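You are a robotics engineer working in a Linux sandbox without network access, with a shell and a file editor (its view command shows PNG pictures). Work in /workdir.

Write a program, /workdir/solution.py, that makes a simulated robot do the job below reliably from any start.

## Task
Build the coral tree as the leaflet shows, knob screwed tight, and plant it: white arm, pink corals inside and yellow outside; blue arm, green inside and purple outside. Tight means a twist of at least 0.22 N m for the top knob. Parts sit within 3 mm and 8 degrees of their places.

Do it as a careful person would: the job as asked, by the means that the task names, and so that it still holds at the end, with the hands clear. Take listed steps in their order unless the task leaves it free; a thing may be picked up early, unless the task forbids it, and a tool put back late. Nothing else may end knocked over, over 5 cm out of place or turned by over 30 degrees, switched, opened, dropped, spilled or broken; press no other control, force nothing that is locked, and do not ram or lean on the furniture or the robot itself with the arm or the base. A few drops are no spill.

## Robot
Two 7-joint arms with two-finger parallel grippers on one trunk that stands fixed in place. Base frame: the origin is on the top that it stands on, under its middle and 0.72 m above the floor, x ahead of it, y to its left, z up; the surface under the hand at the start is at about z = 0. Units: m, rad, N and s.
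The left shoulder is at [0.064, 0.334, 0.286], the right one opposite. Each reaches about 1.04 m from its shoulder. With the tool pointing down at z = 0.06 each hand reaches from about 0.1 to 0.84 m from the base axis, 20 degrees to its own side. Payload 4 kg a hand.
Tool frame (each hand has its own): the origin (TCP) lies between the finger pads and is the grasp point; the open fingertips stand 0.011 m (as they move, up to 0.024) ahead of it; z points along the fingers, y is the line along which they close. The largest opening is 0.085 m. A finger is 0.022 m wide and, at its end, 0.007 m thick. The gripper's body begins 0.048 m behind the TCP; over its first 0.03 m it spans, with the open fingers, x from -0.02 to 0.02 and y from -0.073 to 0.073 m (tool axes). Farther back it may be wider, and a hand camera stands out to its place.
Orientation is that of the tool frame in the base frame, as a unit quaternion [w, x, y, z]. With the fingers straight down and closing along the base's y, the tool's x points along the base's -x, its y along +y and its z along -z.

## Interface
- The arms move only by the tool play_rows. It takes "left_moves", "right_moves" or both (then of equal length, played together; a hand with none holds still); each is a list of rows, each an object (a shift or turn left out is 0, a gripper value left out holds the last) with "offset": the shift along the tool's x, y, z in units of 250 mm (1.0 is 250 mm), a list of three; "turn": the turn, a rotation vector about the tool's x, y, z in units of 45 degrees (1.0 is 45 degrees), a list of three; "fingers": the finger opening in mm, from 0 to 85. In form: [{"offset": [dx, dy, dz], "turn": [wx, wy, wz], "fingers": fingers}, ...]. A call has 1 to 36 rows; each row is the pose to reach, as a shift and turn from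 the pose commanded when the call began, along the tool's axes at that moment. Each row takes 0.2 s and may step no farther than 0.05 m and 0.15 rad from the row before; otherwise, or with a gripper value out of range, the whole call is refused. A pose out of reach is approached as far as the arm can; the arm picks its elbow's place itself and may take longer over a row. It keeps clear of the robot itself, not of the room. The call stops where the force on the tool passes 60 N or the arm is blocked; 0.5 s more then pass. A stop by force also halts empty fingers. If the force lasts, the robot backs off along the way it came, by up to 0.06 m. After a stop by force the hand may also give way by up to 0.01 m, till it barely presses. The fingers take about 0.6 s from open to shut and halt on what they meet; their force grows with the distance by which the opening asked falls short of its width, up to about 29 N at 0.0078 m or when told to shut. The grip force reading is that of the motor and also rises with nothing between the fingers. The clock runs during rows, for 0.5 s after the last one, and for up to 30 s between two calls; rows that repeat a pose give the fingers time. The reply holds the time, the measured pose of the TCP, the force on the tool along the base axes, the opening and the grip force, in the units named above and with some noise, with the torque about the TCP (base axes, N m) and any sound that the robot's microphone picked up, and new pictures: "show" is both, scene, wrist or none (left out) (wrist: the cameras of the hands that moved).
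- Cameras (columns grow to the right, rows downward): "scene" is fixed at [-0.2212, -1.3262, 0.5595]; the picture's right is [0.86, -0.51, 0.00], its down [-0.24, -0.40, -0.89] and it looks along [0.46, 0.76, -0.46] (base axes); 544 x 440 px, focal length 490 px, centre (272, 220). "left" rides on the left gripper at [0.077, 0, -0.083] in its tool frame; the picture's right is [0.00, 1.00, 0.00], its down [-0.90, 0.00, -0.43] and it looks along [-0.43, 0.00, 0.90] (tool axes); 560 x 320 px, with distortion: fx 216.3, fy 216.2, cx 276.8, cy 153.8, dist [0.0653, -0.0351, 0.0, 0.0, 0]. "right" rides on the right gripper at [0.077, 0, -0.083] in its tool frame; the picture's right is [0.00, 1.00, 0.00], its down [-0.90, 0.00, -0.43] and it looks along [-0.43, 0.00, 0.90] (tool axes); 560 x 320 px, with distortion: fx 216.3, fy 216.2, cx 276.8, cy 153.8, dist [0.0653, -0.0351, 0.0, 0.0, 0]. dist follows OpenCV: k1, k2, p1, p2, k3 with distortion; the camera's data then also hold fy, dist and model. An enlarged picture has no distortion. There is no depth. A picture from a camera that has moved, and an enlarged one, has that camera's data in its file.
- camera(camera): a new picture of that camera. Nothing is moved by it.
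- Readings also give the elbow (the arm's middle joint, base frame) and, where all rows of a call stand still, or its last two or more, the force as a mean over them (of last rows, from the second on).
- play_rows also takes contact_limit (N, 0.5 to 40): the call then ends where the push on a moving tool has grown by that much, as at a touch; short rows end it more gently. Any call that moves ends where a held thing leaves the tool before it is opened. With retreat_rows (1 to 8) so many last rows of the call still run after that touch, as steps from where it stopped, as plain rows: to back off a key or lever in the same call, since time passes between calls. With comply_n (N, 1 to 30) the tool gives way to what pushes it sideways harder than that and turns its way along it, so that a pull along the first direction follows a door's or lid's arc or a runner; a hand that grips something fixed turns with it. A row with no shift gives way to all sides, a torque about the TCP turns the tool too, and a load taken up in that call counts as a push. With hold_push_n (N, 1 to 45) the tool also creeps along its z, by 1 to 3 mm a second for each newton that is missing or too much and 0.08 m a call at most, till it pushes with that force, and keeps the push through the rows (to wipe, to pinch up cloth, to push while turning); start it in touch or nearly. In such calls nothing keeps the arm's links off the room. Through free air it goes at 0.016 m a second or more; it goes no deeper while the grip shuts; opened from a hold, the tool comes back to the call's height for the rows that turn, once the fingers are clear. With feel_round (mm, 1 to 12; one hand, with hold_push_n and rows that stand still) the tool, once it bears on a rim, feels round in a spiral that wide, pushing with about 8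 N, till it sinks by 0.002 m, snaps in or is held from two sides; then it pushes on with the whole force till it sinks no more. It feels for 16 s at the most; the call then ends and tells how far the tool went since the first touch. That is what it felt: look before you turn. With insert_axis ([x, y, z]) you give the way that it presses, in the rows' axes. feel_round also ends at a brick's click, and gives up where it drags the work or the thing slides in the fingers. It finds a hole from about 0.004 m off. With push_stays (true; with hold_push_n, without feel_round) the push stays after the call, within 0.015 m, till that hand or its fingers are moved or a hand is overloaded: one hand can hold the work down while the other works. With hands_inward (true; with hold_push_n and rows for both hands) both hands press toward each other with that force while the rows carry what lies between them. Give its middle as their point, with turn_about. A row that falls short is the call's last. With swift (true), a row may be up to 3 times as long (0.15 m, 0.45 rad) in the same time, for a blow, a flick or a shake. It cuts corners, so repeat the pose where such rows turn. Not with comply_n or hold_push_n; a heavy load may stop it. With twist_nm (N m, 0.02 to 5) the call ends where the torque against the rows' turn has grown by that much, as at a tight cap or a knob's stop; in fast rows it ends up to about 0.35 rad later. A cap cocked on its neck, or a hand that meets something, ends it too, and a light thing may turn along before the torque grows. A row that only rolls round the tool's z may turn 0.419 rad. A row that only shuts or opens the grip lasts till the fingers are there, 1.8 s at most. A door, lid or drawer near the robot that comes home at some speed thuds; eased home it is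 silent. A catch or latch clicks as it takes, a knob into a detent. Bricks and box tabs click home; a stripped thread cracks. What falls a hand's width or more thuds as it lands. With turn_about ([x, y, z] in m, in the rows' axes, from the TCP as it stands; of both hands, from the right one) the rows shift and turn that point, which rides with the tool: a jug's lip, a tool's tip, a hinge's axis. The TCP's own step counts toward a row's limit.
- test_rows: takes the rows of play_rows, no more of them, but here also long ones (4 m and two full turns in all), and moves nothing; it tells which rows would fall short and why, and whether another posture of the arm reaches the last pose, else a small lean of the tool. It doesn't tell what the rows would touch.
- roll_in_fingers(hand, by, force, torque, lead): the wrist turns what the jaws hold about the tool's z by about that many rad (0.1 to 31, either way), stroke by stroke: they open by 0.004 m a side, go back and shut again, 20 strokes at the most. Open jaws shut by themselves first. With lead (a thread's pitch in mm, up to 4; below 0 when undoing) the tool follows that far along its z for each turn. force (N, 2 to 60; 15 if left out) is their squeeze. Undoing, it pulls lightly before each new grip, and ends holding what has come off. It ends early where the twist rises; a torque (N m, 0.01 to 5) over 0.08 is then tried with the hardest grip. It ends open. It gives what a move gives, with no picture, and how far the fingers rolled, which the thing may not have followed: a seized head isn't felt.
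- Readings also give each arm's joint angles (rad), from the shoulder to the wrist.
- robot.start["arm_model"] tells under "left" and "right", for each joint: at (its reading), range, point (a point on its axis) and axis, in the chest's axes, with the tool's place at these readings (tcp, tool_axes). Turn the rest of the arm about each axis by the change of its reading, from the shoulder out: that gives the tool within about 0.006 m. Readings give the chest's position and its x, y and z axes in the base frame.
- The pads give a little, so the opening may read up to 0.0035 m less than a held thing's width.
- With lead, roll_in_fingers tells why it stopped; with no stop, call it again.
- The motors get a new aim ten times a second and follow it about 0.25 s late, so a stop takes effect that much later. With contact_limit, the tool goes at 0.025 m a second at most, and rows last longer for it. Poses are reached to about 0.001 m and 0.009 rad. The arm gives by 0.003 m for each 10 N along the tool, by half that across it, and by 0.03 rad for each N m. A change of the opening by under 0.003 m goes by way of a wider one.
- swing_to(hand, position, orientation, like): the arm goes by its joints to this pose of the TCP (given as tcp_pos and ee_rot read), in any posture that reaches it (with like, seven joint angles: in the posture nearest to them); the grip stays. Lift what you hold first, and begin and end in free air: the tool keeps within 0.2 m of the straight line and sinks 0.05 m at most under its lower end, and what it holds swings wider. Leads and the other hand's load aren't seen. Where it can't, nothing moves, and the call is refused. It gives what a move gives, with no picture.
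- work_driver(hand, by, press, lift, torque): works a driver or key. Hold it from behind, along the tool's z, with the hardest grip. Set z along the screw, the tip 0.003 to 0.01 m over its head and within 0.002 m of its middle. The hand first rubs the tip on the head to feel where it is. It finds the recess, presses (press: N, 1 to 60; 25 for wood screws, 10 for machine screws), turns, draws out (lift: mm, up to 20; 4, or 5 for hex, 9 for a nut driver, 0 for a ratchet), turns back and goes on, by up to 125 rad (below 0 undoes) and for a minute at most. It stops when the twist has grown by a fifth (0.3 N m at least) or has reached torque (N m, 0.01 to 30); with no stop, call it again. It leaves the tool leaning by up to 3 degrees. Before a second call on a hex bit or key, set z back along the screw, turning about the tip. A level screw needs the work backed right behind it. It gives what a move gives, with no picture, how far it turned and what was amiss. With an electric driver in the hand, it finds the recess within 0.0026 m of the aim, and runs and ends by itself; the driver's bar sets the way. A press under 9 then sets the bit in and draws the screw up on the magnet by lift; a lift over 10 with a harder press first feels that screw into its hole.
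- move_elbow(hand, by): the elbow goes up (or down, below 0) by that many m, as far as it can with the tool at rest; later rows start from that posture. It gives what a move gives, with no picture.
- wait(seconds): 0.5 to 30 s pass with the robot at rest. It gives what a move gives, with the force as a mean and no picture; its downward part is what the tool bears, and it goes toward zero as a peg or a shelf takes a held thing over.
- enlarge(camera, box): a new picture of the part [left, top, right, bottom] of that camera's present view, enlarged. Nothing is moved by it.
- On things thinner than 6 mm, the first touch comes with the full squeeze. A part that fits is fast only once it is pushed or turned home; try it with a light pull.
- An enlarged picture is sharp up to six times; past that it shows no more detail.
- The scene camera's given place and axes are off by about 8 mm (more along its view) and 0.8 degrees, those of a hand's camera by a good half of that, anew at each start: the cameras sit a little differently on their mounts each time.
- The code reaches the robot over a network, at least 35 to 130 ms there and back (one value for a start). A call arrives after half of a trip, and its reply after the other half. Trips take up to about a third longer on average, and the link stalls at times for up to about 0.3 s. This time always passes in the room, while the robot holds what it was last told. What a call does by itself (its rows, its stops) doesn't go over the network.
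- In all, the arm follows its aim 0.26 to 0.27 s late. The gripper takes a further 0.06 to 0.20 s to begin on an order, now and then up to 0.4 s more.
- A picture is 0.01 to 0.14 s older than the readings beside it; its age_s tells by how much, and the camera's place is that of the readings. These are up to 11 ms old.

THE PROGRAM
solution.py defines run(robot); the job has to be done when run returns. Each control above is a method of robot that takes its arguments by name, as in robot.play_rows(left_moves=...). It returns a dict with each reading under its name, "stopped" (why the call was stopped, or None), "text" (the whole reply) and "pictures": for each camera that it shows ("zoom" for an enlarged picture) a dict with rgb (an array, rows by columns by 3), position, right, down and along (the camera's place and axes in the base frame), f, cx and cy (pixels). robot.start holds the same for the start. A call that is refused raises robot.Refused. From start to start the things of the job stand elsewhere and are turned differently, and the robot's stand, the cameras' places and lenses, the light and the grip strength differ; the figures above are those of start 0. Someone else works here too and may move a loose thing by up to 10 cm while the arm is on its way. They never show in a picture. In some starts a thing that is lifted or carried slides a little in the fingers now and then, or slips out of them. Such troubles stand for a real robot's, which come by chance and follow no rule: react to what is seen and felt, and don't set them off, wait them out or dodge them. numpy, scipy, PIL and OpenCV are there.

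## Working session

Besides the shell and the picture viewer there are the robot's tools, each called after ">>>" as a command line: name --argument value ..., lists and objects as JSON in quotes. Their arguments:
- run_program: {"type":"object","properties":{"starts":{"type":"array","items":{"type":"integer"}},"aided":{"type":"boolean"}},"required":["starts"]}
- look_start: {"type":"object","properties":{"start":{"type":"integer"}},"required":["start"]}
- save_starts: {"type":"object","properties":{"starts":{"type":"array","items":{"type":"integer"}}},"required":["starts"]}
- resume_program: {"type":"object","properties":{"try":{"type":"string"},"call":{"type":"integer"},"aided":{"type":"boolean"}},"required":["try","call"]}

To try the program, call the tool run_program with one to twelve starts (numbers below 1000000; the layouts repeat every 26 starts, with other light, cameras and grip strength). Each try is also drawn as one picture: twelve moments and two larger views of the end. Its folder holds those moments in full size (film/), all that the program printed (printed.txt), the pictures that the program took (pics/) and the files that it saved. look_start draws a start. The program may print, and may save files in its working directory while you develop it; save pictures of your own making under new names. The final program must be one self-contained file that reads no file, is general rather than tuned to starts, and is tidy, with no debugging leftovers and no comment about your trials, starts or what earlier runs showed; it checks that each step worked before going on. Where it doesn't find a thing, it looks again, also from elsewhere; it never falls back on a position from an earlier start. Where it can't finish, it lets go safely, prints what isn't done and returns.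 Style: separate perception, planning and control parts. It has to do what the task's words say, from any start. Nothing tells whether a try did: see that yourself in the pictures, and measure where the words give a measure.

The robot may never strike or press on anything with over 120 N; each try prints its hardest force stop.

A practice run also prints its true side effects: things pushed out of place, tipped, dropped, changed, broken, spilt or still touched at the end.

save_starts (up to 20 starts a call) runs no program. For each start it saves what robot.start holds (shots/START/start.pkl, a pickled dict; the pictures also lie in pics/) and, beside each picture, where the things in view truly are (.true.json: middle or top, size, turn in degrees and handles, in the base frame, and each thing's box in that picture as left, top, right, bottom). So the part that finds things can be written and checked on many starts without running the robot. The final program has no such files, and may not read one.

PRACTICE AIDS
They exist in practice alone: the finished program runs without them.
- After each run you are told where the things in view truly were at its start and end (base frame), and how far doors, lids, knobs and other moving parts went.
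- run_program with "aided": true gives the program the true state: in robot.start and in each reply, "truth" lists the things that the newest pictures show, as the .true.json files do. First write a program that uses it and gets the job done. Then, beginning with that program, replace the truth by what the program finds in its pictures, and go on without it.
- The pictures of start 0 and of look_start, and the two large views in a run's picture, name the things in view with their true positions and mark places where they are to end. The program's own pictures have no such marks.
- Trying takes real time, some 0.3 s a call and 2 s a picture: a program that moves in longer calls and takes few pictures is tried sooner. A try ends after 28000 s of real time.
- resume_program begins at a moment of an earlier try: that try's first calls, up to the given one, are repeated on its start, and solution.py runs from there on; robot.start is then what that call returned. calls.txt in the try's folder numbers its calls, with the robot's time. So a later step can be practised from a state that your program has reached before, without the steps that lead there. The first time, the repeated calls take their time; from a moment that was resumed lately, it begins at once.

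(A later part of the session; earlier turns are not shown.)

```bash
cd /workdir && cat src/7_job.py src/6_control.py
```

```text
class Pilot:
    """Brings one arm at a time through free air to where it is needed; the other one waits out of the way."""

    def __init__(self, planner):
        self.planner = planner

    def travel(self, arm, goal):
        for other in self.planner.arms:
            if other is not arm:
                self.park(other)
        arm.is_parked = False
        self.follow_route(arm, goal)

    def park(self, arm):
        if not arm.is_parked:
            self.follow_route(arm, self.planner.parking_pose(arm))
            arm.is_parked = True

    def follow_route(self, arm, goal):
        for floor in (0.25, 0.4) if self.planner.scene.lost() else (0.0, 0.2, 0.3, 0.4):
            route = self.planner.route(arm, goal, floor)
            if route is None:
                break
            up, postures, down = route
            for pose in up[1:]:
                arm.go(pose)
            if all(arm.swing_in_stages(posture) for posture in postures):
                for pose in down[1:]:
                    arm.go(pose)
                return
        raise Mishap("there is no clear way for the arm")


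# ======================================================================================
# The job
# ======================================================================================

OTHERS = (WEIGHT, LONG_COLLAR, SHORT_COLLAR)
SLANT = 42 * DEGREE     # of a view that is to show heights, or what lies under the tree


class Lookout:
    """Takes the cameras to where they can tell the scene what it lacks."""

    def __init__(self, planner, pilot):
        self.planner, self.pilot, self.scene, self.arms = planner, pilot, planner.scene, planner.arms

    def look_at(self, arm, point, away, radius, facing=None, slant=0.0):
        """A view from above of what lies within that radius of the point."""
        pose, _ = self.planner.viewpoint(arm, point, away, facing, slant)
        if pose is None:
            raise Mishap("there is no place to look from")
        self.pilot.travel(arm, pose)
        if arm.camera.gains is None:
            arm.photograph().balance()
        return arm.photograph(point + ring(radius, 0))

    def glance(self, point, away, radius, facing=None, slant=0.0):
        """Like look_at with the handier arm; gives a list, which is empty if no camera can get there."""
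        costs = {arm: self.planner.viewpoint(arm, point, away, facing, slant)[1] + 2 * arm.price for arm in self.arms}
        for arm in sorted(costs, key=costs.get):
            if costs[arm] < math.inf:
                with suppress(Mishap):
                    self.calibrate(arm)
                    return [self.look_at(arm, point, away, radius, facing, slant)]
        return []

    def inspect(self, point, radius, slant=0.0):
        """Close views, if it can be done with the hand turned both ways, so that errors cancel."""
        for away in (0.25, 0.45):
            for view in self.glance(point, away, radius, None, slant):
                return [view] + self.glance(point, away, radius, math.atan2(view.tool[1, 0], view.tool[0, 0]), slant)
        return []

    def calibrate(self, arm):
        """Calibrates the arm's camera, if that is still to be done, on the things that the other one has measured."""
        if arm.camera.is_calibrated:
            return
        near, far = sorted((thing.middle for thing in self.scene.things if thing.kind in (STAND, TRAY)),
                           key=lambda point: abs(point - arm.kinematics.shoulder)[1])
        shots = ((near, 0.26, 0.13, np.pi / 2), (near, 0.45, 0.3, np.pi), (near, 0.26, 0.13, -np.pi / 2),
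                 ((near + far) / 2, 0.42, 0.3, 0), (far, 0.36, 0.16, None))
        views = [self.look_at(arm, point, away, radius, facing) for point, away, radius, facing in shots
                 if self.planner.viewpoint(arm, point, away, facing)[0] is not None]
        arm.camera.is_calibrated = self.scene.calibrate(views, is_first=False)

    def find_stand(self, arm):
        """Looks along the table till the stand shows plainly. Gives the wide views of its surroundings."""
        for y in (-0.3, 0.1, -0.7, 0.4):
            views = [self.look_at(arm, np.array([0.26, y, 0]), 0.48, 0.35, 0)]
            glimpse = self.scene.plainest(views, STAND)
            if glimpse and glimpse.quality > 0.42:
                views += [self.look_at(arm, glimpse.pose[:3, 3] + aside * Y, 0.47, 0.26, np.pi) for aside in (-0.28, 0, 0.28)]
                seen = self.scene.plainest(views, STAND)
                if seen.quality > 0.56:
                    self.scene.things.append(Thing(STAND, seen.pose))
                    return views
        raise Mishap("the stand is not to be seen")

    def survey(self):
        """Finds the leaflet and all things of the kit, and calibrates the first camera."""
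        scene, arm = self.scene, self.arms[0]
        for each in self.arms:
            each.move(shift(z=UNKNOWN_HEIGHT + 0.08 - each.pose[2, 3]) @ each.pose)
        views = self.find_stand(arm)
        stand = scene.all(STAND)[0]
        scene.note_leaflet(views[-3:])
        scene.fence()
        views += [self.look_at(arm, stand.middle + 0.08 * Z, 0.23, 0.115, facing) for facing in (np.pi / 2, -np.pi / 2)]
        scene.calibrate(views)
        scene.note_leaflet(views[:-2])
        scene.discover(views[:-2], LANDMARKS)
        arm.camera.is_calibrated = scene.calibrate(views)
        scene.fence()
        scene.discover(views, OTHERS)
        for kind in LANDMARKS + OTHERS:
            while kind in scene.missing():
                scene.things.append(Thing(kind, self.hunt(kind, stand.middle, views)))
                scene.fence()
        views += self.review(scene.all(TRAY)[0])
        self.find_lost()
        scene.read_tray(views)

    def hunt(self, kind, around, views=(), is_anywhere=False):
        """The pose of a thing of this kind: looks in those views, around the point, and then all over the table."""
        ys = np.arange(-0.5, 0.6, 0.25) + self.scene.all(STAND)[0].middle[1]
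        places = [(np.array([x, y, 0]), facing, 0.0) for y in ys for x, facing in ((0.12, 0), (0.38, np.pi))]
        places += [(around * (1, 1, 0), None, 0.0)] + [(around * (1, 1, 0), facing, SLANT) for facing in (1.5, -1.5)]
        places.sort(key=lambda place: np.linalg.norm(place[0] - around) + 0.2 * place[2])
        tried = []
        for views in itertools.chain([views], (self.glance(point, 0.45, 0.24, *how) for point, *how in places)):
            for seen in self.scene.candidates(views, kind, is_anywhere)[:2]:
                middle = apply(seen.pose, kind.middle)
                if seen.quality > 0.3 and all(np.linalg.norm(middle - other) > 0.02 for other in tried):
                    tried.append(middle)
                    close = self.inspect(middle + Z * kind.corners[:, 2].max() / 2, kind.radius + 0.05)
                    for again in self.scene.candidates(close, kind, is_anywhere)[:1]:
                        if again.quality > (0.42 if seen.quality > 0.55 else 0.55):
                            return again.pose
        raise Mishap(f"the {kind.name} is not to be found")

    def trace(self, thing):
        """The pose of a lost thing. A part that was last above its seat has most likely slid down to it."""
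        kind = thing.kind
        for base, place, _ in self.scene.seats(kind):
            seat = base.pose @ place
            *aside, above = (thing.pose - seat)[:3, 3]
            if math.hypot(*aside) < 0.01 and not kind.peg:
                views = self.inspect(thing.middle - Z * above / 2, max(above, kind.radius) + 0.04, SLANT)
                seen = views and self.scene.sight_above(views, kind, seat, max(above, 0.001))
                if seen and seen.quality > 0.5:
                    return seen.pose
        return self.hunt(kind, thing.middle, is_anywhere=True)

    def find_lost(self):
        for thing in self.scene.lost():
            self.scene.settle(thing, self.trace(thing))

    def review(self, thing):
        """Looks from above whether the thing and those round it are where they should be. Gives the views."""
        top = np.r_[thing.root.middle[:2], max(solid.high[2] for solid in thing.root.solids)]
        views = self.inspect(top, 0.13)
        self.scene.review(views)
        return views


class Job:
    def __init__(self, robot):
        self.arms = [Arm(robot, side) for side in ("right", "left")]
        self.scene = Scene(TRUNK + [arm.kinematics.column for arm in self.arms])
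        self.planner = Planner(self.scene, self.arms)
        self.pilot = Pilot(self.planner)
        self.lookout = Lookout(self.planner, self.pilot)
        self.is_tight = False

    def fetch(self, plan):
        """Takes the thing and lifts it."""
        arm, thing, grip, scene = plan.arm, plan.thing, plan.grip, self.scene
        self.lookout.calibrate(arm)
        arm.set_fingers(plan.pick.opening)
        self.pilot.travel(arm, plan.pick.hover)
        views = [arm.photograph()]
        is_there = not scene.lacks(views, thing) if thing.kind.peg else scene.update(views, thing)
        pick = is_there and self.planner.pick(arm, self.planner.room(arm, [thing]), thing, grip)
        if not pick:
            raise Mishap(f"the {thing.kind.name} is not where it was")
        if pick.opening != plan.pick.opening:
            arm.set_fingers(pick.opening)
        arm.go(pick.hover)
        try:
            if arm.move(pick.grasp, CAREFUL, contact_limit=5):
                raise Mishap(f"the hand met something on its way to the {thing.kind.name}")
            if not (thing.kind.peg or scene.is_at_hand(arm.photograph(), thing)):
                raise Mishap(f"the {thing.kind.name} is not between the fingers")
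            arm.set_fingers(0.0)
            if not grip.least_width < arm.opening < grip.width + 0.0035:
                raise Mishap(f"the fingers did not close on the {thing.kind.name}")
        except Mishap:
            arm.set_fingers(pick.opening)
            arm.move(pick.hover, 0.1)
            raise
        in_hand = inverse(arm.pose) @ thing.pose
        arm.load, arm.grip, arm.in_hand = thing, grip, in_hand if grip.is_rough else between_pads(thing.kind, in_hand)
        thing.state, thing.base = "held", None
        arm.go(shift(z=0.02) @ pick.grasp, 0.05)
        arm.go(pick.hover)

    def check_aim(self, arm, seat):
        """Looks from above the seat at the load and the seat. Gives whether the seat is where it should be."""
        kind, view = arm.load.kind, arm.photograph()
        if kind in ARMS:
            seen = locate_held(view, kind, arm.in_hand)
            if seen.quality < 0.4:
                raise Mishap(f"the {kind.name} has shifted in the fingers")
            arm.in_hand = inverse(view.tool) @ seen.pose
        if seat.base is None:
            return True
        return self.scene.update_by_hole(view, seat.base, seat.place) if kind.peg else self.scene.follow(view, seat.base)

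    def deliver(self, arm, seat, turned):
        """Brings the arm's load into the seat and lets go of it there."""
        thing = arm.load

        def goal():
            return seat.pose @ turned @ inverse(arm.in_hand)

        for is_last in (seat.base is None, True):
            self.pilot.travel(arm, above_seat(goal(), seat))
            if self.check_aim(arm, seat) or is_last:
                arm.go(above_seat(goal(), seat))
                is_in, has_felt = arm.insert(goal(), seat.depth)
                if is_in:
                    break
                arm.rise(above_seat(goal(), seat)[2, 3] - arm.pose[2, 3])
            if is_last:
                raise Mishap(f"the {thing.kind.name} does not go into its place")
            self.lookout.review(seat.base)
            self.lookout.find_lost()
        thing.pose, thing.base, arm.load = seat.pose @ turned, seat.base, None
        thing.state = "loose" if seat.base is None or seat.base.kind is TRAY else "fitted"
        opening = arm.opening + RELEASE
        if thing.kind is KNOB and seat.base:
            self.is_tight = arm.screw_tight(1.5 * TIGHT)
        arm.set_fingers(opening)
        arm.rise(max(seat.depth + 0.035, 0.08))
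        if seat.base and has_felt:
            self.lookout.review(seat.base)
        if thing.is_toppled or not thing.stands:
            thing.lose()

    def set_aside(self, arm):
        """Puts down whatever the arm holds, at a free place if that can be done."""
        for seat in self.planner.free_places(arm.load, {}) if arm.load else ():
            turned = self.planner.put(arm, seat)
            if turned is not None:
                with suppress(Mishap):
                    self.deliver(arm, seat, turned)
                break
        if arm.load:
            with suppress(Mishap):
                arm.put_down()

    def attempt(self, step):
        """Makes one transfer toward the step. After a mishap it frees the hand and looks how things stand."""
        self.lookout.find_lost()
        if step not in self.planner.open_steps():
            return
        plan = self.planner.plan(step)
        if not plan:
            for thing in self.scene.all(step.kind, "loose"):
                thing.lose()
            raise Mishap(f"no hand can bring the {step.kind.name} to its place")
        touched = [plan.thing]
        try:
            self.fetch(plan)
            touched.insert(0, plan.seat.base)
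            self.deliver(plan.arm, plan.seat, plan.turned)
        except Mishap:
            self.planner.failed.append(plan)
            self.set_aside(plan.arm)
            for thing in touched:
                if thing and thing.stands:
                    self.lookout.review(thing)
            raise

    def carry_out(self, step):
        """Does one step of the leaflet."""
        troubles = []
        for _ in range(12):
            try:
                self.attempt(step)
            except Mishap as mishap:
                troubles.append(str(mishap))
                if troubles.count(str(mishap)) > 4:
                    raise
                print(f"Trying again, as {mishap}.")
            if step not in self.planner.open_steps():
                return
        raise Mishap(f"the {step.kind.name} did not reach its place in many attempts")

    def build(self):
        self.lookout.survey()
        stand, tray = self.scene.all(STAND) + self.scene.all(TRAY)
        for _ in range(3):
            for step in self.planner.open_steps():
                self.carry_out(step)
                if step.kind is KNOB:
                    self.lookout.review(stand)
                    self.lookout.review(tray)
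            self.lookout.review(stand)
            if not self.planner.open_steps():
                break

    def finish(self):
        """Takes the hands clear and tells what is left undone."""
        for arm in self.arms:
            with suppress(Mishap):
                self.set_aside(arm)
                self.pilot.park(arm)
        left = [step.kind.name for step in self.planner.open_steps()] + ["tightening the knob"] * (not self.is_tight)
        print("Not done: " + ", ".join(left) + "." if left else "The coral tree is built, tight and planted.")


def run(robot):
    job = Job(robot)
    try:
        job.build()
    except (Mishap, robot.Refused) as reason:
        print(f"Giving up, as {reason}.")
    job.finish()

# ======================================================================================
# Control
# ======================================================================================

ROW_TIME, MOST_ROWS = 0.2, 36
CAREFUL, CREEPING = 0.025, 0.01     # speeds where a touch is possible, and where it is likely
SLIDE = 0.012                       # a load may have slid down by this much in the fingers


class Mishap(Exception):
    """Something did not go as planned; the step may be tried again."""


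class Arm:
    """One arm with its hand and camera.

    The place that comes with a picture is truer than the joints' reading of the tool, so the poses
    that go in and out are corrected by the difference last seen between the two.
    """

    def __init__(self, robot, side):
        start = robot.start
        self.robot, self.side = robot, side
        self.kinematics = Kinematics(start["arm_model"][side],
                                     frame(start["chest position"], np.transpose(start["chest axes"])))
        self.camera, self.lens = Camera(), start["pictures"][side]
        self.load = self.grip = self.in_hand = None
        self.is_parked = False
        self.bias = np.zeros(6)
        self.read(start)
        self.aim = self.reading

    @property
    def price(self):
        """What it costs to bring this arm to work."""
        return 1.0 * self.is_parked + 1.0 * (not self.camera.is_calibrated)

    @property
    def pose(self):
        return self.biased(self.reading, self.bias)

    @staticmethod
    def biased(pose, bias):
        return frame(pose[:3, 3] + bias[:3], (turn(bias[3:]) @ pose)[:3, :3])

    def read(self, reply):
        def value(name):
            return np.array(reply[f"{self.side}_{name}"], float)

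        self.reading = frame(value("tcp_pos"), Rotation.from_quat(np.roll(value("ee_rot"), -1)).as_matrix())
        self.joints, self.torque, self.opening = value("joint angles"), value("torque"), float(value("opening"))
        if self.load:
            self.load.pose = self.pose @ self.in_hand
        return reply["stopped"]

    def check_grip(self, stopped):
        """Notes the load as lost if the fingers close on nothing."""
        if self.load and (self.opening < self.grip.least_width - 0.0015 or "left the tool" in (stopped or "")):
            thing, self.load = self.load, None
            thing.lose()
            self.set_fingers(self.grip.width + RELEASE)
            raise Mishap(f"the {thing.kind.name} has slipped out of the fingers")

    def play(self, steps, opening=None, **options):
        """Plays rows, each a shift and rotation vector from the present aim. Gives why they stopped, or None."""
        rows = [{"offset": list(step[:3] / 0.25), "turn": list(step[3:] / (45 * DEGREE))} for step in steps]
        if opening is not None:
            rows = [{**row, "fingers": 1000 * min(opening, WIDE_OPEN)} for row in rows]
        stopped = self.read(self.robot.play_rows(**{self.side + "_moves": rows}, **options))
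        done, whole = step_between(self.aim, self.reading), steps[-1]
        weights = whole * (1, 1, 1, 0.01, 0.01, 0.01)
        self.aim = self.aim @ twist(whole * (done @ weights / (whole @ weights + 1e-12) if stopped else 1))
        if distance(self.aim, self.reading) > 0.006 or angle(self.aim, self.reading) > 0.05:
            stopped = stopped or "the arm fell short"
        if stopped and "on the row's line" not in stopped:
            self.aim = self.reading
        self.check_grip(stopped)
        return stopped

    def move(self, goal, speed=0.2, **options):
        """Goes straight to the goal and eases in. Gives why it stopped on the way, or None."""
        while True:
            step = step_between(self.aim, self.biased(goal, -self.bias))
            n = math.ceil(max(np.linalg.norm(step[:3]) / (speed * ROW_TIME), np.linalg.norm(step[3:]) / 0.13, 1))
            shares = np.r_[np.arange(1, n), [n - 0.3] * bool(speed > 0.03), n] / n
            stopped = self.play([step * share for share in shares[:MOST_ROWS]], **options)
            if stopped or len(shares) <= MOST_ROWS:
                return stopped

    def go(self, goal, speed=0.2):
        """A straight move through free air."""
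        self.expect_no_stop(self.move(goal, speed))

    def expect_no_stop(self, stopped):
        if stopped:
            self.move(shift(z=0.08) @ self.pose, CAREFUL, contact_limit=5)
            raise Mishap("the arm was stopped on its way")

    def swing(self, posture):
        """Goes to that posture by the joints. Gives whether the robot found a way."""
        aim = self.biased(self.kinematics.forward(posture)[2], -self.bias)
        quaternion = np.roll(Rotation.from_matrix(aim[:3, :3]).as_quat(), 1)
        try:
            stopped = self.read(self.robot.swing_to(hand=self.side, position=list(aim[:3, 3]), orientation=list(quaternion),
                                                    like=list(posture)))
        except self.robot.Refused:
            return False
        self.aim = self.reading if stopped else aim
        self.check_grip(stopped)
        self.expect_no_stop(stopped)
        return True

    def swing_in_stages(self, posture):
        """Like swing, but divides a swing that the robot will not make in one."""
        return self.swing(posture) or all(self.swing(stage) for stage in np.linspace(self.joints, posture, 4)[1:])

    def feel(self):
        """Presses the load on the rim that it has met and feels round for the way in."""
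        self.play([np.zeros(6)] * 2, hold_push_n=8, feel_round=4, insert_axis=list(-self.aim[2, :3]))
        self.aim = frame(self.reading[:3, 3], self.aim[:3, :3])

    def insert(self, goal, depth):
        """Lowers the load to the goal, through an opening `depth` above it.

        Gives whether it is in, and whether it had to feel its way, which may drag the work along.
        """
        def gap():
            return self.pose[2, 3] - goal[2, 3]

        home, has_felt = min(0.6 * depth or SLIDE, SLIDE), False
        for _ in range(3):
            for height, speed in ((depth + SLIDE, CAREFUL), (depth - 0.026, CREEPING), (SLIDE, CAREFUL), (0.0003, CREEPING)):
                if 0 < height < gap() and self.move(shift(z=height) @ goal, speed, contact_limit=8):
                    break
            before = gap()
            if not home < before < depth + SLIDE:
                break
            self.feel()
            goal, has_felt = frame((*self.pose[:2, 3], goal[2, 3]), goal[:3, :3]), True
            if not home < gap() < before - 0.002:
                break
        return gap() < home, has_felt

    def rise(self, by):
        """Goes straight up, gently at first."""
        start = self.biased(self.aim, self.bias)
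        self.move(shift(z=0.02) @ start, 0.05)
        self.move(shift(z=max(by, 0.02)) @ start, 0.15)

    def put_down(self):
        """Lowers the load on to whatever is under it and lets go."""
        thing = self.load
        self.move(shift(z=-min(solid.low[2] for solid in thing.solids)) @ self.pose, CAREFUL, contact_limit=3)
        self.load = None
        thing.lose()
        self.set_fingers(self.opening + RELEASE)
        self.rise(0.08)

    def screw_tight(self, torque):
        """Turns what is between the fingers down its thread. Gives whether it then withstands that torque."""
        rolled = 0.0
        for _ in range(8):
            reply = self.robot.roll_in_fingers(hand=self.side, by=31, lead=1000 * THREAD_PITCH, torque=torque)
            stopped = self.read(reply)
            self.aim, rolled = self.reading, rolled + reply["fingers rolled"]
            if stopped and (self.withstands(torque) or self.withstands(torque)):
                return rolled > 2 * np.pi * 0.6 * THREAD_LENGTH / THREAD_PITCH
        return False

    def withstands(self, torque):
        """Grips hard, turns a little and lets go. Gives whether the twist grew by that torque."""
        opening = self.opening
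        self.set_fingers(0.0)
        stopped = self.play([np.r_[0, 0, 0, 0, 0, 0.003 * k] for k in range(1, 25)], twist_nm=torque)
        self.set_fingers(opening)
        return "torque" in (stopped or "")

    def set_fingers(self, opening):
        self.play([np.zeros(6)], opening)

    def photograph(self, points=None):
        """A view that is enlarged to show these points; without any, the widest view."""
        height, width = self.lens["rgb"].shape[:2]
        size = np.array([width, height])
        low, high = np.zeros(2), size
        if points is not None:
            local = apply(inverse(self.pose @ CAMERA_MOUNT @ twist(self.camera.error)), points)
            pixels = (self.lens["cx"], self.lens["cy"]) + self.lens["f"] * local[:, :2] / np.maximum(local[:, 2:], 0.01)
            pixels = np.clip(pixels, 0, size)
            half = size * max(min(1.2 * (np.ptp(pixels, axis=0) / size).max(), 1), 0.3) / 2
            middle = np.clip((pixels.min(0) + pixels.max(0)) / 2, half, size - half)
            low, high = middle - half, middle + half
        picture = self.robot.enlarge(camera=self.side, box=[round(edge) for edge in (*low, *high)])["pictures"]["zoom"]
        tool = camera_place(picture) @ inverse(CAMERA_MOUNT)
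        self.bias = np.r_[tool[:3, 3] - self.reading[:3, 3], rotation_vector(tool @ inverse(self.reading))]
        fingers, knuckles, _ = hand_shape(self.opening)
        own = [solid.moved(tool) for solid in fingers + knuckles] + self.kinematics.links(self.joints)[1:4]
        return View(picture, self.camera, tool, own)
```

```bash
cd /workdir && cat src/4_scene.py; sed -n 1,40p src/1_geometry.py
```

```text
def find_leaflet(views, stand):
    """The middle of the leaflet's foot. It leans back behind the stand, where the views agree on its print."""
    across, up = np.meshgrid(np.arange(-0.36, 0.36, 0.003), np.arange(0.01, 0.14, 0.003))
    face = np.dstack([up * math.cos(LEAFLET_SLOPE), across, up * math.sin(LEAFLET_SLOPE)])
    prints = [(view.cue("white", 1.5) - view.cue("white", 6)) * ~view.mask(view.hand_solids) for view in views]
    window = np.ones(round(LEAFLET_WIDTH / 0.003))
    best = (-math.inf, None)
    for x, yaw in itertools.product(np.arange(0.07, 0.34, 0.005), np.arange(-12, 13, 2) * DEGREE):
        foot = on_table(stand[0, 3] + x, stand[1, 3], yaw)
        pixels = [view.project(apply(foot, face)) for view in views]
        patches = np.array([sample(image, at) * view.contains(at) for view, image, at in zip(views, prints, pixels)])
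        agreement = (patches.sum(0) ** 2 - (patches ** 2).sum(0)).sum(0)
        score = np.convolve(agreement, window, "same")
        if score.max() > best[0]:
            best = (score.max(), foot @ shift(y=across[0, score > 0.98 * score.max()].mean() if score.max() > 0 else 0))
    return best[1]


def leaning_wall(foot, width):
    """A thick wall that rises from the y axis of this frame and leans back toward its x, like a leaflet."""
    run = UNKNOWN_HEIGHT / math.tan(LEAFLET_SLOPE)
    face = block((0, 0.15), (-width / 2, width / 2), (0, UNKNOWN_HEIGHT / math.sin(LEAFLET_SLOPE)))
    back = block((run, 1.0), (-width / 2, width / 2), (0, UNKNOWN_HEIGHT))
    return [face.moved(foot @ turn(Y * (np.pi / 2 - LEAFLET_SLOPE))), back.moved(foot)]


LANDMARKS = (STAND, BLUE_ARM, WHITE_ARM, TAG, KNOB, TRAY)
UNKNOWN_HEIGHT = 0.3        # what stands on parts of the table that have not been looked at may be this tall
SURROUNDINGS = [block((-1, 1), (-2, 2), (-0.1, 0)), block((0.72, 1), (-2, 2), (0, 1.5))]    # table, and beyond it


@dataclass(eq=False)
class Thing:
    kind: Kind
    pose: np.ndarray
    base: "Thing" = None        # what it sits on, if not on the table
    state: str = "loose"        # or "held", "lost" or "fitted"

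    @property
    def stands(self):
        """Whether it rests at a known place."""
        return self.state in ("loose", "fitted") and (self.base is None or self.base.stands)

    @property
    def is_toppled(self):
        return bool(self.pose[2, 2] < 0.7)

    @property
    def root(self):
        """The lowest thing of the stack that it belongs to."""
        return self.base.root if self.base else self

    @property
    def solids(self):
        return [solid.moved(self.pose) for solid in self.kind.solids]

    @property
    def middle(self):
        return apply(self.pose, self.kind.middle)

    def lies_under(self, point):
        body = self.solids[0]
        return body.low[2] < point[2] and body.gap(np.r_[point[:2], body.high[2]]) < 0.001

    def lose(self):
        self.state, self.base = "lost", None


class Scene:
    """What is known of the things on the table."""

    def __init__(self, fixtures):
        self.things = []
        self.fixtures = fixtures
        self.leaflet = []
        self.span = ()          # the stretch of y in which the table is known to hold nothing but the kit
        self.unknown = [block((-0.3, 1), (-2, 2), (0, UNKNOWN_HEIGHT))]

    def all(self, kind, state=None):
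        return [thing for thing in self.things if thing.kind is kind and state in (None, thing.state)]

    def missing(self):
        return [kind for kind in dict.fromkeys(KIT) if len(self.all(kind)) < KIT.count(kind)]

    def lost(self):
        return [thing for thing in self.things if thing.state == "lost"]

    def standing(self, without=()):
        return [thing for thing in self.things if thing.stands and thing not in without]

    def lying_about(self, without=()):
        """The parts that lie on the table by themselves."""
        return [thing for thing in self.standing(without) if thing.base is None and thing.kind not in (STAND, TRAY)]

    def obstacles(self, without=()):
        solids = SURROUNDINGS + TRUNK + self.leaflet + self.unknown
        for thing in self.standing(without):
            solids += [solid.grown(0.002) for solid in thing.solids] if thing in self.lying_about() else thing.solids
        return solids

    def blockers(self, thing=None, level=0.0):
        """What may hide the thing, or anything that rests at that level, from a camera."""
        floor = (thing.solids[0].low[2] if thing else level) + 0.003
        others = [other for other in self.things if other is not thing and (other.stands or other.state == "held")]
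        solids = self.fixtures + self.leaflet + [solid for other in others for solid in other.solids]
        return [solid for solid in solids if solid.high[2] > floor]

    def move(self, thing, pose):
        """Notes a thing's new pose; what sits on it goes along."""
        change = pose @ inverse(thing.pose)
        thing.pose = pose
        for other in self.things:
            if other.base is thing:
                self.move(other, change @ other.pose)

    @contextmanager
    def supposing(self, poses):
        """For the time being, takes these things to be at those poses."""
        before = {thing: thing.pose for thing in poses}
        for thing in poses:
            thing.pose = poses[thing]
        yield
        for thing in poses:
            thing.pose = before[thing]

    def sight(self, views, thing, spread=0.012, swivel=0.15):
        """The best fit of the thing at or near its noted pose, rated by edges and colour."""
        kind, blockers = thing.kind, self.blockers(thing)
        rough = search(views[0], kind, thing.pose, spread, turns_within(kind, swivel * bool(kind.fits)), blockers)
        there, near = (by_colour(refine(views, kind, pose, blockers), kind, blockers) for pose in (thing.pose, rough))
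        return near if near.quality > there.quality + 0.1 else there

    def sight_above(self, views, kind, seat, most):
        """The best fit of the kind in that seat, or straight above it by so much at the most."""
        blockers = self.blockers(level=seat[2, 3])
        fits = [refine(views, close_up(kind), shift(z=height) @ seat, blockers, None, RISING) for height in np.arange(0, most, 0.005)]
        return max((by_colour(seen, close_up(kind), blockers) for seen in fits), key=lambda s: s.quality)

    def update(self, views, thing):
        """Corrects the thing's pose if it shows clearly. Gives whether it shows at all."""
        seen = self.sight(views, thing)
        if seen.quality > 0.6:
            self.move(thing, seen.pose)
        return seen.quality > 0.42 and distance(seen.pose, thing.pose) < 0.003

    def follow(self, view, thing):
        """Leans the thing's pose toward what a glimpse of it shows. Gives False if the two disagree."""
        seen = self.sight([view], thing, 0.008, 0.0)
        agrees = seen.quality > 0.4 and distance(seen.pose, thing.pose) < 0.0025
        if agrees and seen.quality > 0.78:
            self.move(thing, thing.pose @ twist(0.4 * step_between(thing.pose, seen.pose)))
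        return agrees or seen.in_sight < 0.3

    def update_by_hole(self, view, base, place):
        """Shifts the base to where the view shows its hole for a peg. Gives False if the hole is not there."""
        seen = locate(view, peg_hole(base.kind.colour), base.pose @ place, self.blockers(base), 0.01, 0.0)
        if seen.quality > 0.75 and seen.in_sight > 0.6:
            self.move(base.root, frame((seen.pose - base.pose @ place)[:3, 3]) @ base.root.pose)
        return seen.quality > 0.6 or seen.in_sight < 0.6

    def is_at_hand(self, view, thing):
        """Whether the thing lies between the open fingers, as far as the view can tell."""
        seen = locate(view, close_up(thing.kind), thing.pose, self.blockers(thing), 0.003, 0.0)
        return seen.quality > 0.3 or seen.in_sight < 0.25

    def lacks(self, views, coral):
        """Whether the coral's place is in sight and its colour does not show there."""
        shares, weights = crown_shares(views, [coral.pose], self.blockers(coral))
        return weights[0] > 0.01 and shares[0, CORALS.index(coral.kind)] < 0.05

    def review(self, views):
        """Updates the things that views from above ought to show plainly, and notes those that are gone."""
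        for thing in self.standing():
            blockers, least = self.blockers(thing), 0.3 if thing.kind is STAND else 0.5
            plain = [view for view in views if (view.eye - thing.middle)[2] > 0.85 * np.linalg.norm(view.eye - thing.middle)
                     and outline(view, thing.kind, thing.pose, blockers)[3] > least]
            if not (plain and thing.stands):
                continue
            if thing.kind.peg:
                if not thing.base or self.lacks(plain, thing):
                    thing.lose()
            elif thing.base and thing.kind in ARMS:
                self.move(thing, refine(plain, thing.kind, thing.pose, blockers, None, TURNING, (0.007, 0.003, 0.0015)).pose)
            elif not thing.base and not self.update(plain, thing):
                thing.lose()

    def level_at(self, point):
        """The height of the face that a thing with its middle at this point would rest on, or be sunk in."""
        return max([0.0] + [thing.solids[0].high[2] for thing in self.standing()
                            if thing.kind.size[0] > 0.04 and thing.lies_under(point)])

    def seats(self, kind):
        """The empty seats that a thing of this kind can drop into, each as (base, place, whether it belongs there)."""
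        seats = [(base, step.seat, step.kind is kind) for step in STEPS for base in self.all(step.base)
                 if step.kind is kind or kind.peg and step.kind.peg]
        seats += [(tray, hole, False) for tray in self.all(TRAY) for hole in TRAY_HOLES if kind.peg]
        return [(base, place, belongs) for base, place, belongs in seats
                if base.stands and all(distance(base.pose @ place, thing.pose) > 0.004 for thing in self.standing())]

    def candidates(self, views, kind, is_anywhere=False):
        """Sightings of the kind where nothing else is known to be, best first: upright on the table, or anywhere."""
        found = []
        supports = [thing for thing in self.standing() if is_anywhere and thing.kind.size[0] > 0.05]
        for level in {0.0} | {round(thing.solids[0].high[2], 3) for thing in supports}:
            blockers = self.blockers(level=level)
            for rest in rests(kind)[:1 + is_anywhere]:
                for seen in (detect_corals(views, kind, blockers, level) if kind.peg else
                             detect_parts(views, kind, blockers, shift(z=level) @ rest)):
                    if abs(self.level_at(apply(seen.pose, kind.middle)) - level) < 0.002:
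                        found.append(replace(seen, quality=seen.quality * self.plausibility(views, kind, seen.pose)))
        return apart(found, kind)

    def plainest(self, views, kind):
        """The best sighting of the kind in any single view, or None."""
        return max((seen for view in views for seen in self.candidates([view], kind)), key=lambda s: s.quality, default=None)

    def plausibility(self, views, kind, pose):
        """A factor on the quality of a sighting. The tray is told from other dark boxes by its corals."""
        factor = 1.0 if abs(pose[2, 3]) < 0.001 else 0.85
        if any(thing.kind.colour == kind.colour and thing.lies_under(apply(pose, kind.middle)) for thing in self.standing()):
            factor *= 0.7
        if kind is TRAY:
            planted = sum(len(self.all(coral, "fitted")) for coral in CORALS)
            factor *= 0.5 + min(0.9, 2 * np.sort(coral_shares(views, pose).max(1))[min(planted, 7):].mean())
        if kind not in LANDMARKS and any(solid.gap(pose[:3, 3]) < 0.01 for solid in self.unknown):
            factor *= 0.7
        return factor

    def settle(self, thing, pose):
        """Notes that a lost thing has been found at this pose."""
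        alike = [pose @ turn(Z * by) for by in np.linspace(0, 2 * np.pi, thing.kind.fits or 1, endpoint=False)]
        self.move(thing, min(alike, key=lambda each: angle(each, thing.pose)))
        for base, place, belongs in self.seats(thing.kind):
            off = (base.pose @ place - pose)[:3, 3]
            if pose[2, 2] > 0.99 and math.hypot(*off[:2]) < 0.008 and abs(off[2]) < 0.002 + thing.kind.peg:
                thing.pose, thing.base = base.pose @ place, base
                thing.state = "fitted" if belongs and thing.kind is not KNOB else "loose"
                return
        thing.state = "loose"
        self.fence()

    def discover(self, views, kinds):
        """Adds the things of these kinds that are still missing and show clearly in the views."""
        for kind in kinds:
            for seen in self.candidates(views, kind) if kind in self.missing() else ():
                if seen.quality > 0.56 and kind in self.missing() and all(
                        distance(seen.pose, twin.pose) > 0.9 * kind.size[1] for twin in self.all(kind)):
                    self.things.append(Thing(kind, seen.pose))

    def read_tray(self, views):
        """Notes which coral stands in which hole of the tray."""
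        tray = self.all(TRAY)[0]
        _, kinds = linear_sum_assignment(np.tile(coral_shares(views, tray.pose), 2), maximize=True)
        self.things = [thing for thing in self.things if thing.kind not in CORALS]
        self.things += [Thing(CORALS[k % 4], tray.pose @ hole, tray) for k, hole in zip(kinds, TRAY_HOLES)]

    def calibrate(self, views, is_first=True):
        """Calibrates the camera that took these views on the well-marked things that several of them show.

        The first camera also measures these things; the second one is fitted to that.
        """
        for spread in (0.025, 0.006):
            groups = {}
            for thing in self.standing():
                if thing.kind in LANDMARKS:
                    blockers = self.blockers(thing)
                    group = [locate(view, thing.kind, thing.pose, blockers, spread, 0.03) for view in views
                             if outline(view, thing.kind, thing.pose, blockers)[3] > 0.5]
                    groups[thing] = [seen for seen in group if seen.quality > 0.5]
            groups = {thing: group for thing, group in groups.items() if len(group) > 1}
            if not groups:
                return False
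            poses = fit_camera(views[0].camera, list(groups.values()), None if is_first else [thing.pose for thing in groups])
            for thing, pose in zip(groups, poses) if is_first else ():
                self.move(thing, pose)
            for view in views:
                view.refresh()
        return True

    def note_leaflet(self, views):
        """Walls in the leaflet, and all that lies farther back than its top edge."""
        foot = find_leaflet(views, self.all(STAND)[0].pose)
        behind = block((foot[0, 3] + 0.18, 2), (-2, 2), (0, UNKNOWN_HEIGHT + 0.03))
        self.leaflet = leaning_wall(foot, LEAFLET_WIDTH + 0.04) + [behind]

    def free_holes(self, tray, coral):
        others = self.standing([tray, coral])
        return [hole for hole in TRAY_HOLES if all(distance(tray.pose @ hole, other.pose) > 0.03 for other in others)]

    def fence(self):
        """Takes the table between the outermost things of the kit as known, and walls in the rest."""
        ys = [y for thing in self.standing() for solid in thing.solids for y in (solid.low[1], solid.high[1])]
        ys += self.span
        self.span = (min(ys), max(ys))
        self.unknown = (leaning_wall(on_table(0.3, min(ys) - 0.04, -np.pi / 2), 1.2)
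                        + leaning_wall(on_table(0.3, max(ys) + 0.04, np.pi / 2), 1.2))


def crown_shares(views, poses, blockers=()):
    """For corals at these poses: how much of each coral's colour shows at their crowns, and how well they are seen."""
    points = np.array([apply(pose, ball((0, 0, 0.022), 0.008)) for pose in poses])
    total, weights = np.zeros((len(points), len(CORALS))), np.full(len(points), 1e-6)
    for view in views:
        pixels, sights = view.project(points), view.eye - points.mean(1)
        weight = (sights[:, 2] / np.linalg.norm(sights, axis=1)) ** 6 * view.contains(pixels).all(1)
        weight *= ~hidden(view.eye, points.mean(1), view.hand_solids + list(blockers), 0.003)
        total += np.transpose([sample(view.likeness(kind.colour), pixels).mean(1) * weight for kind in CORALS])
        weights += weight
    return total / weights[:, None], weights


def coral_shares(views, tray):
    """For each hole of a tray at that pose, how much of each coral's colour shows above it."""
    return crown_shares(views, tray @ TRAY_HOLES)[0]
"""Builds the coral tree as its leaflet shows, screws the knob tight and plants the corals.

The file has six parts: geometry, the kit, perception, planning, control and the job itself.
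Poses are 4 x 4 matrices in the base frame unless said otherwise; units are m, rad, N and N m.
"""
import itertools
import math
from contextlib import contextmanager, suppress
from dataclasses import dataclass, field, replace
from functools import lru_cache

import cv2
import numpy as np
from scipy.optimize import least_squares, linear_sum_assignment
from scipy.spatial.transform import Rotation

# ======================================================================================
# Geometry
# ======================================================================================

X, Y, Z = np.eye(3)
DEGREE = np.pi / 180


def frame(position=(0, 0, 0), rotation=None):
    pose = np.eye(4)
    pose[:3, 3] = position
    if rotation is not None:
        pose[:3, :3] = rotation
    return pose


def shift(x=0.0, y=0.0, z=0.0):
    return frame((x, y, z))


def turn(vector):
    return frame(rotation=cv2.Rodrigues(np.asarray(vector, float))[0])
```

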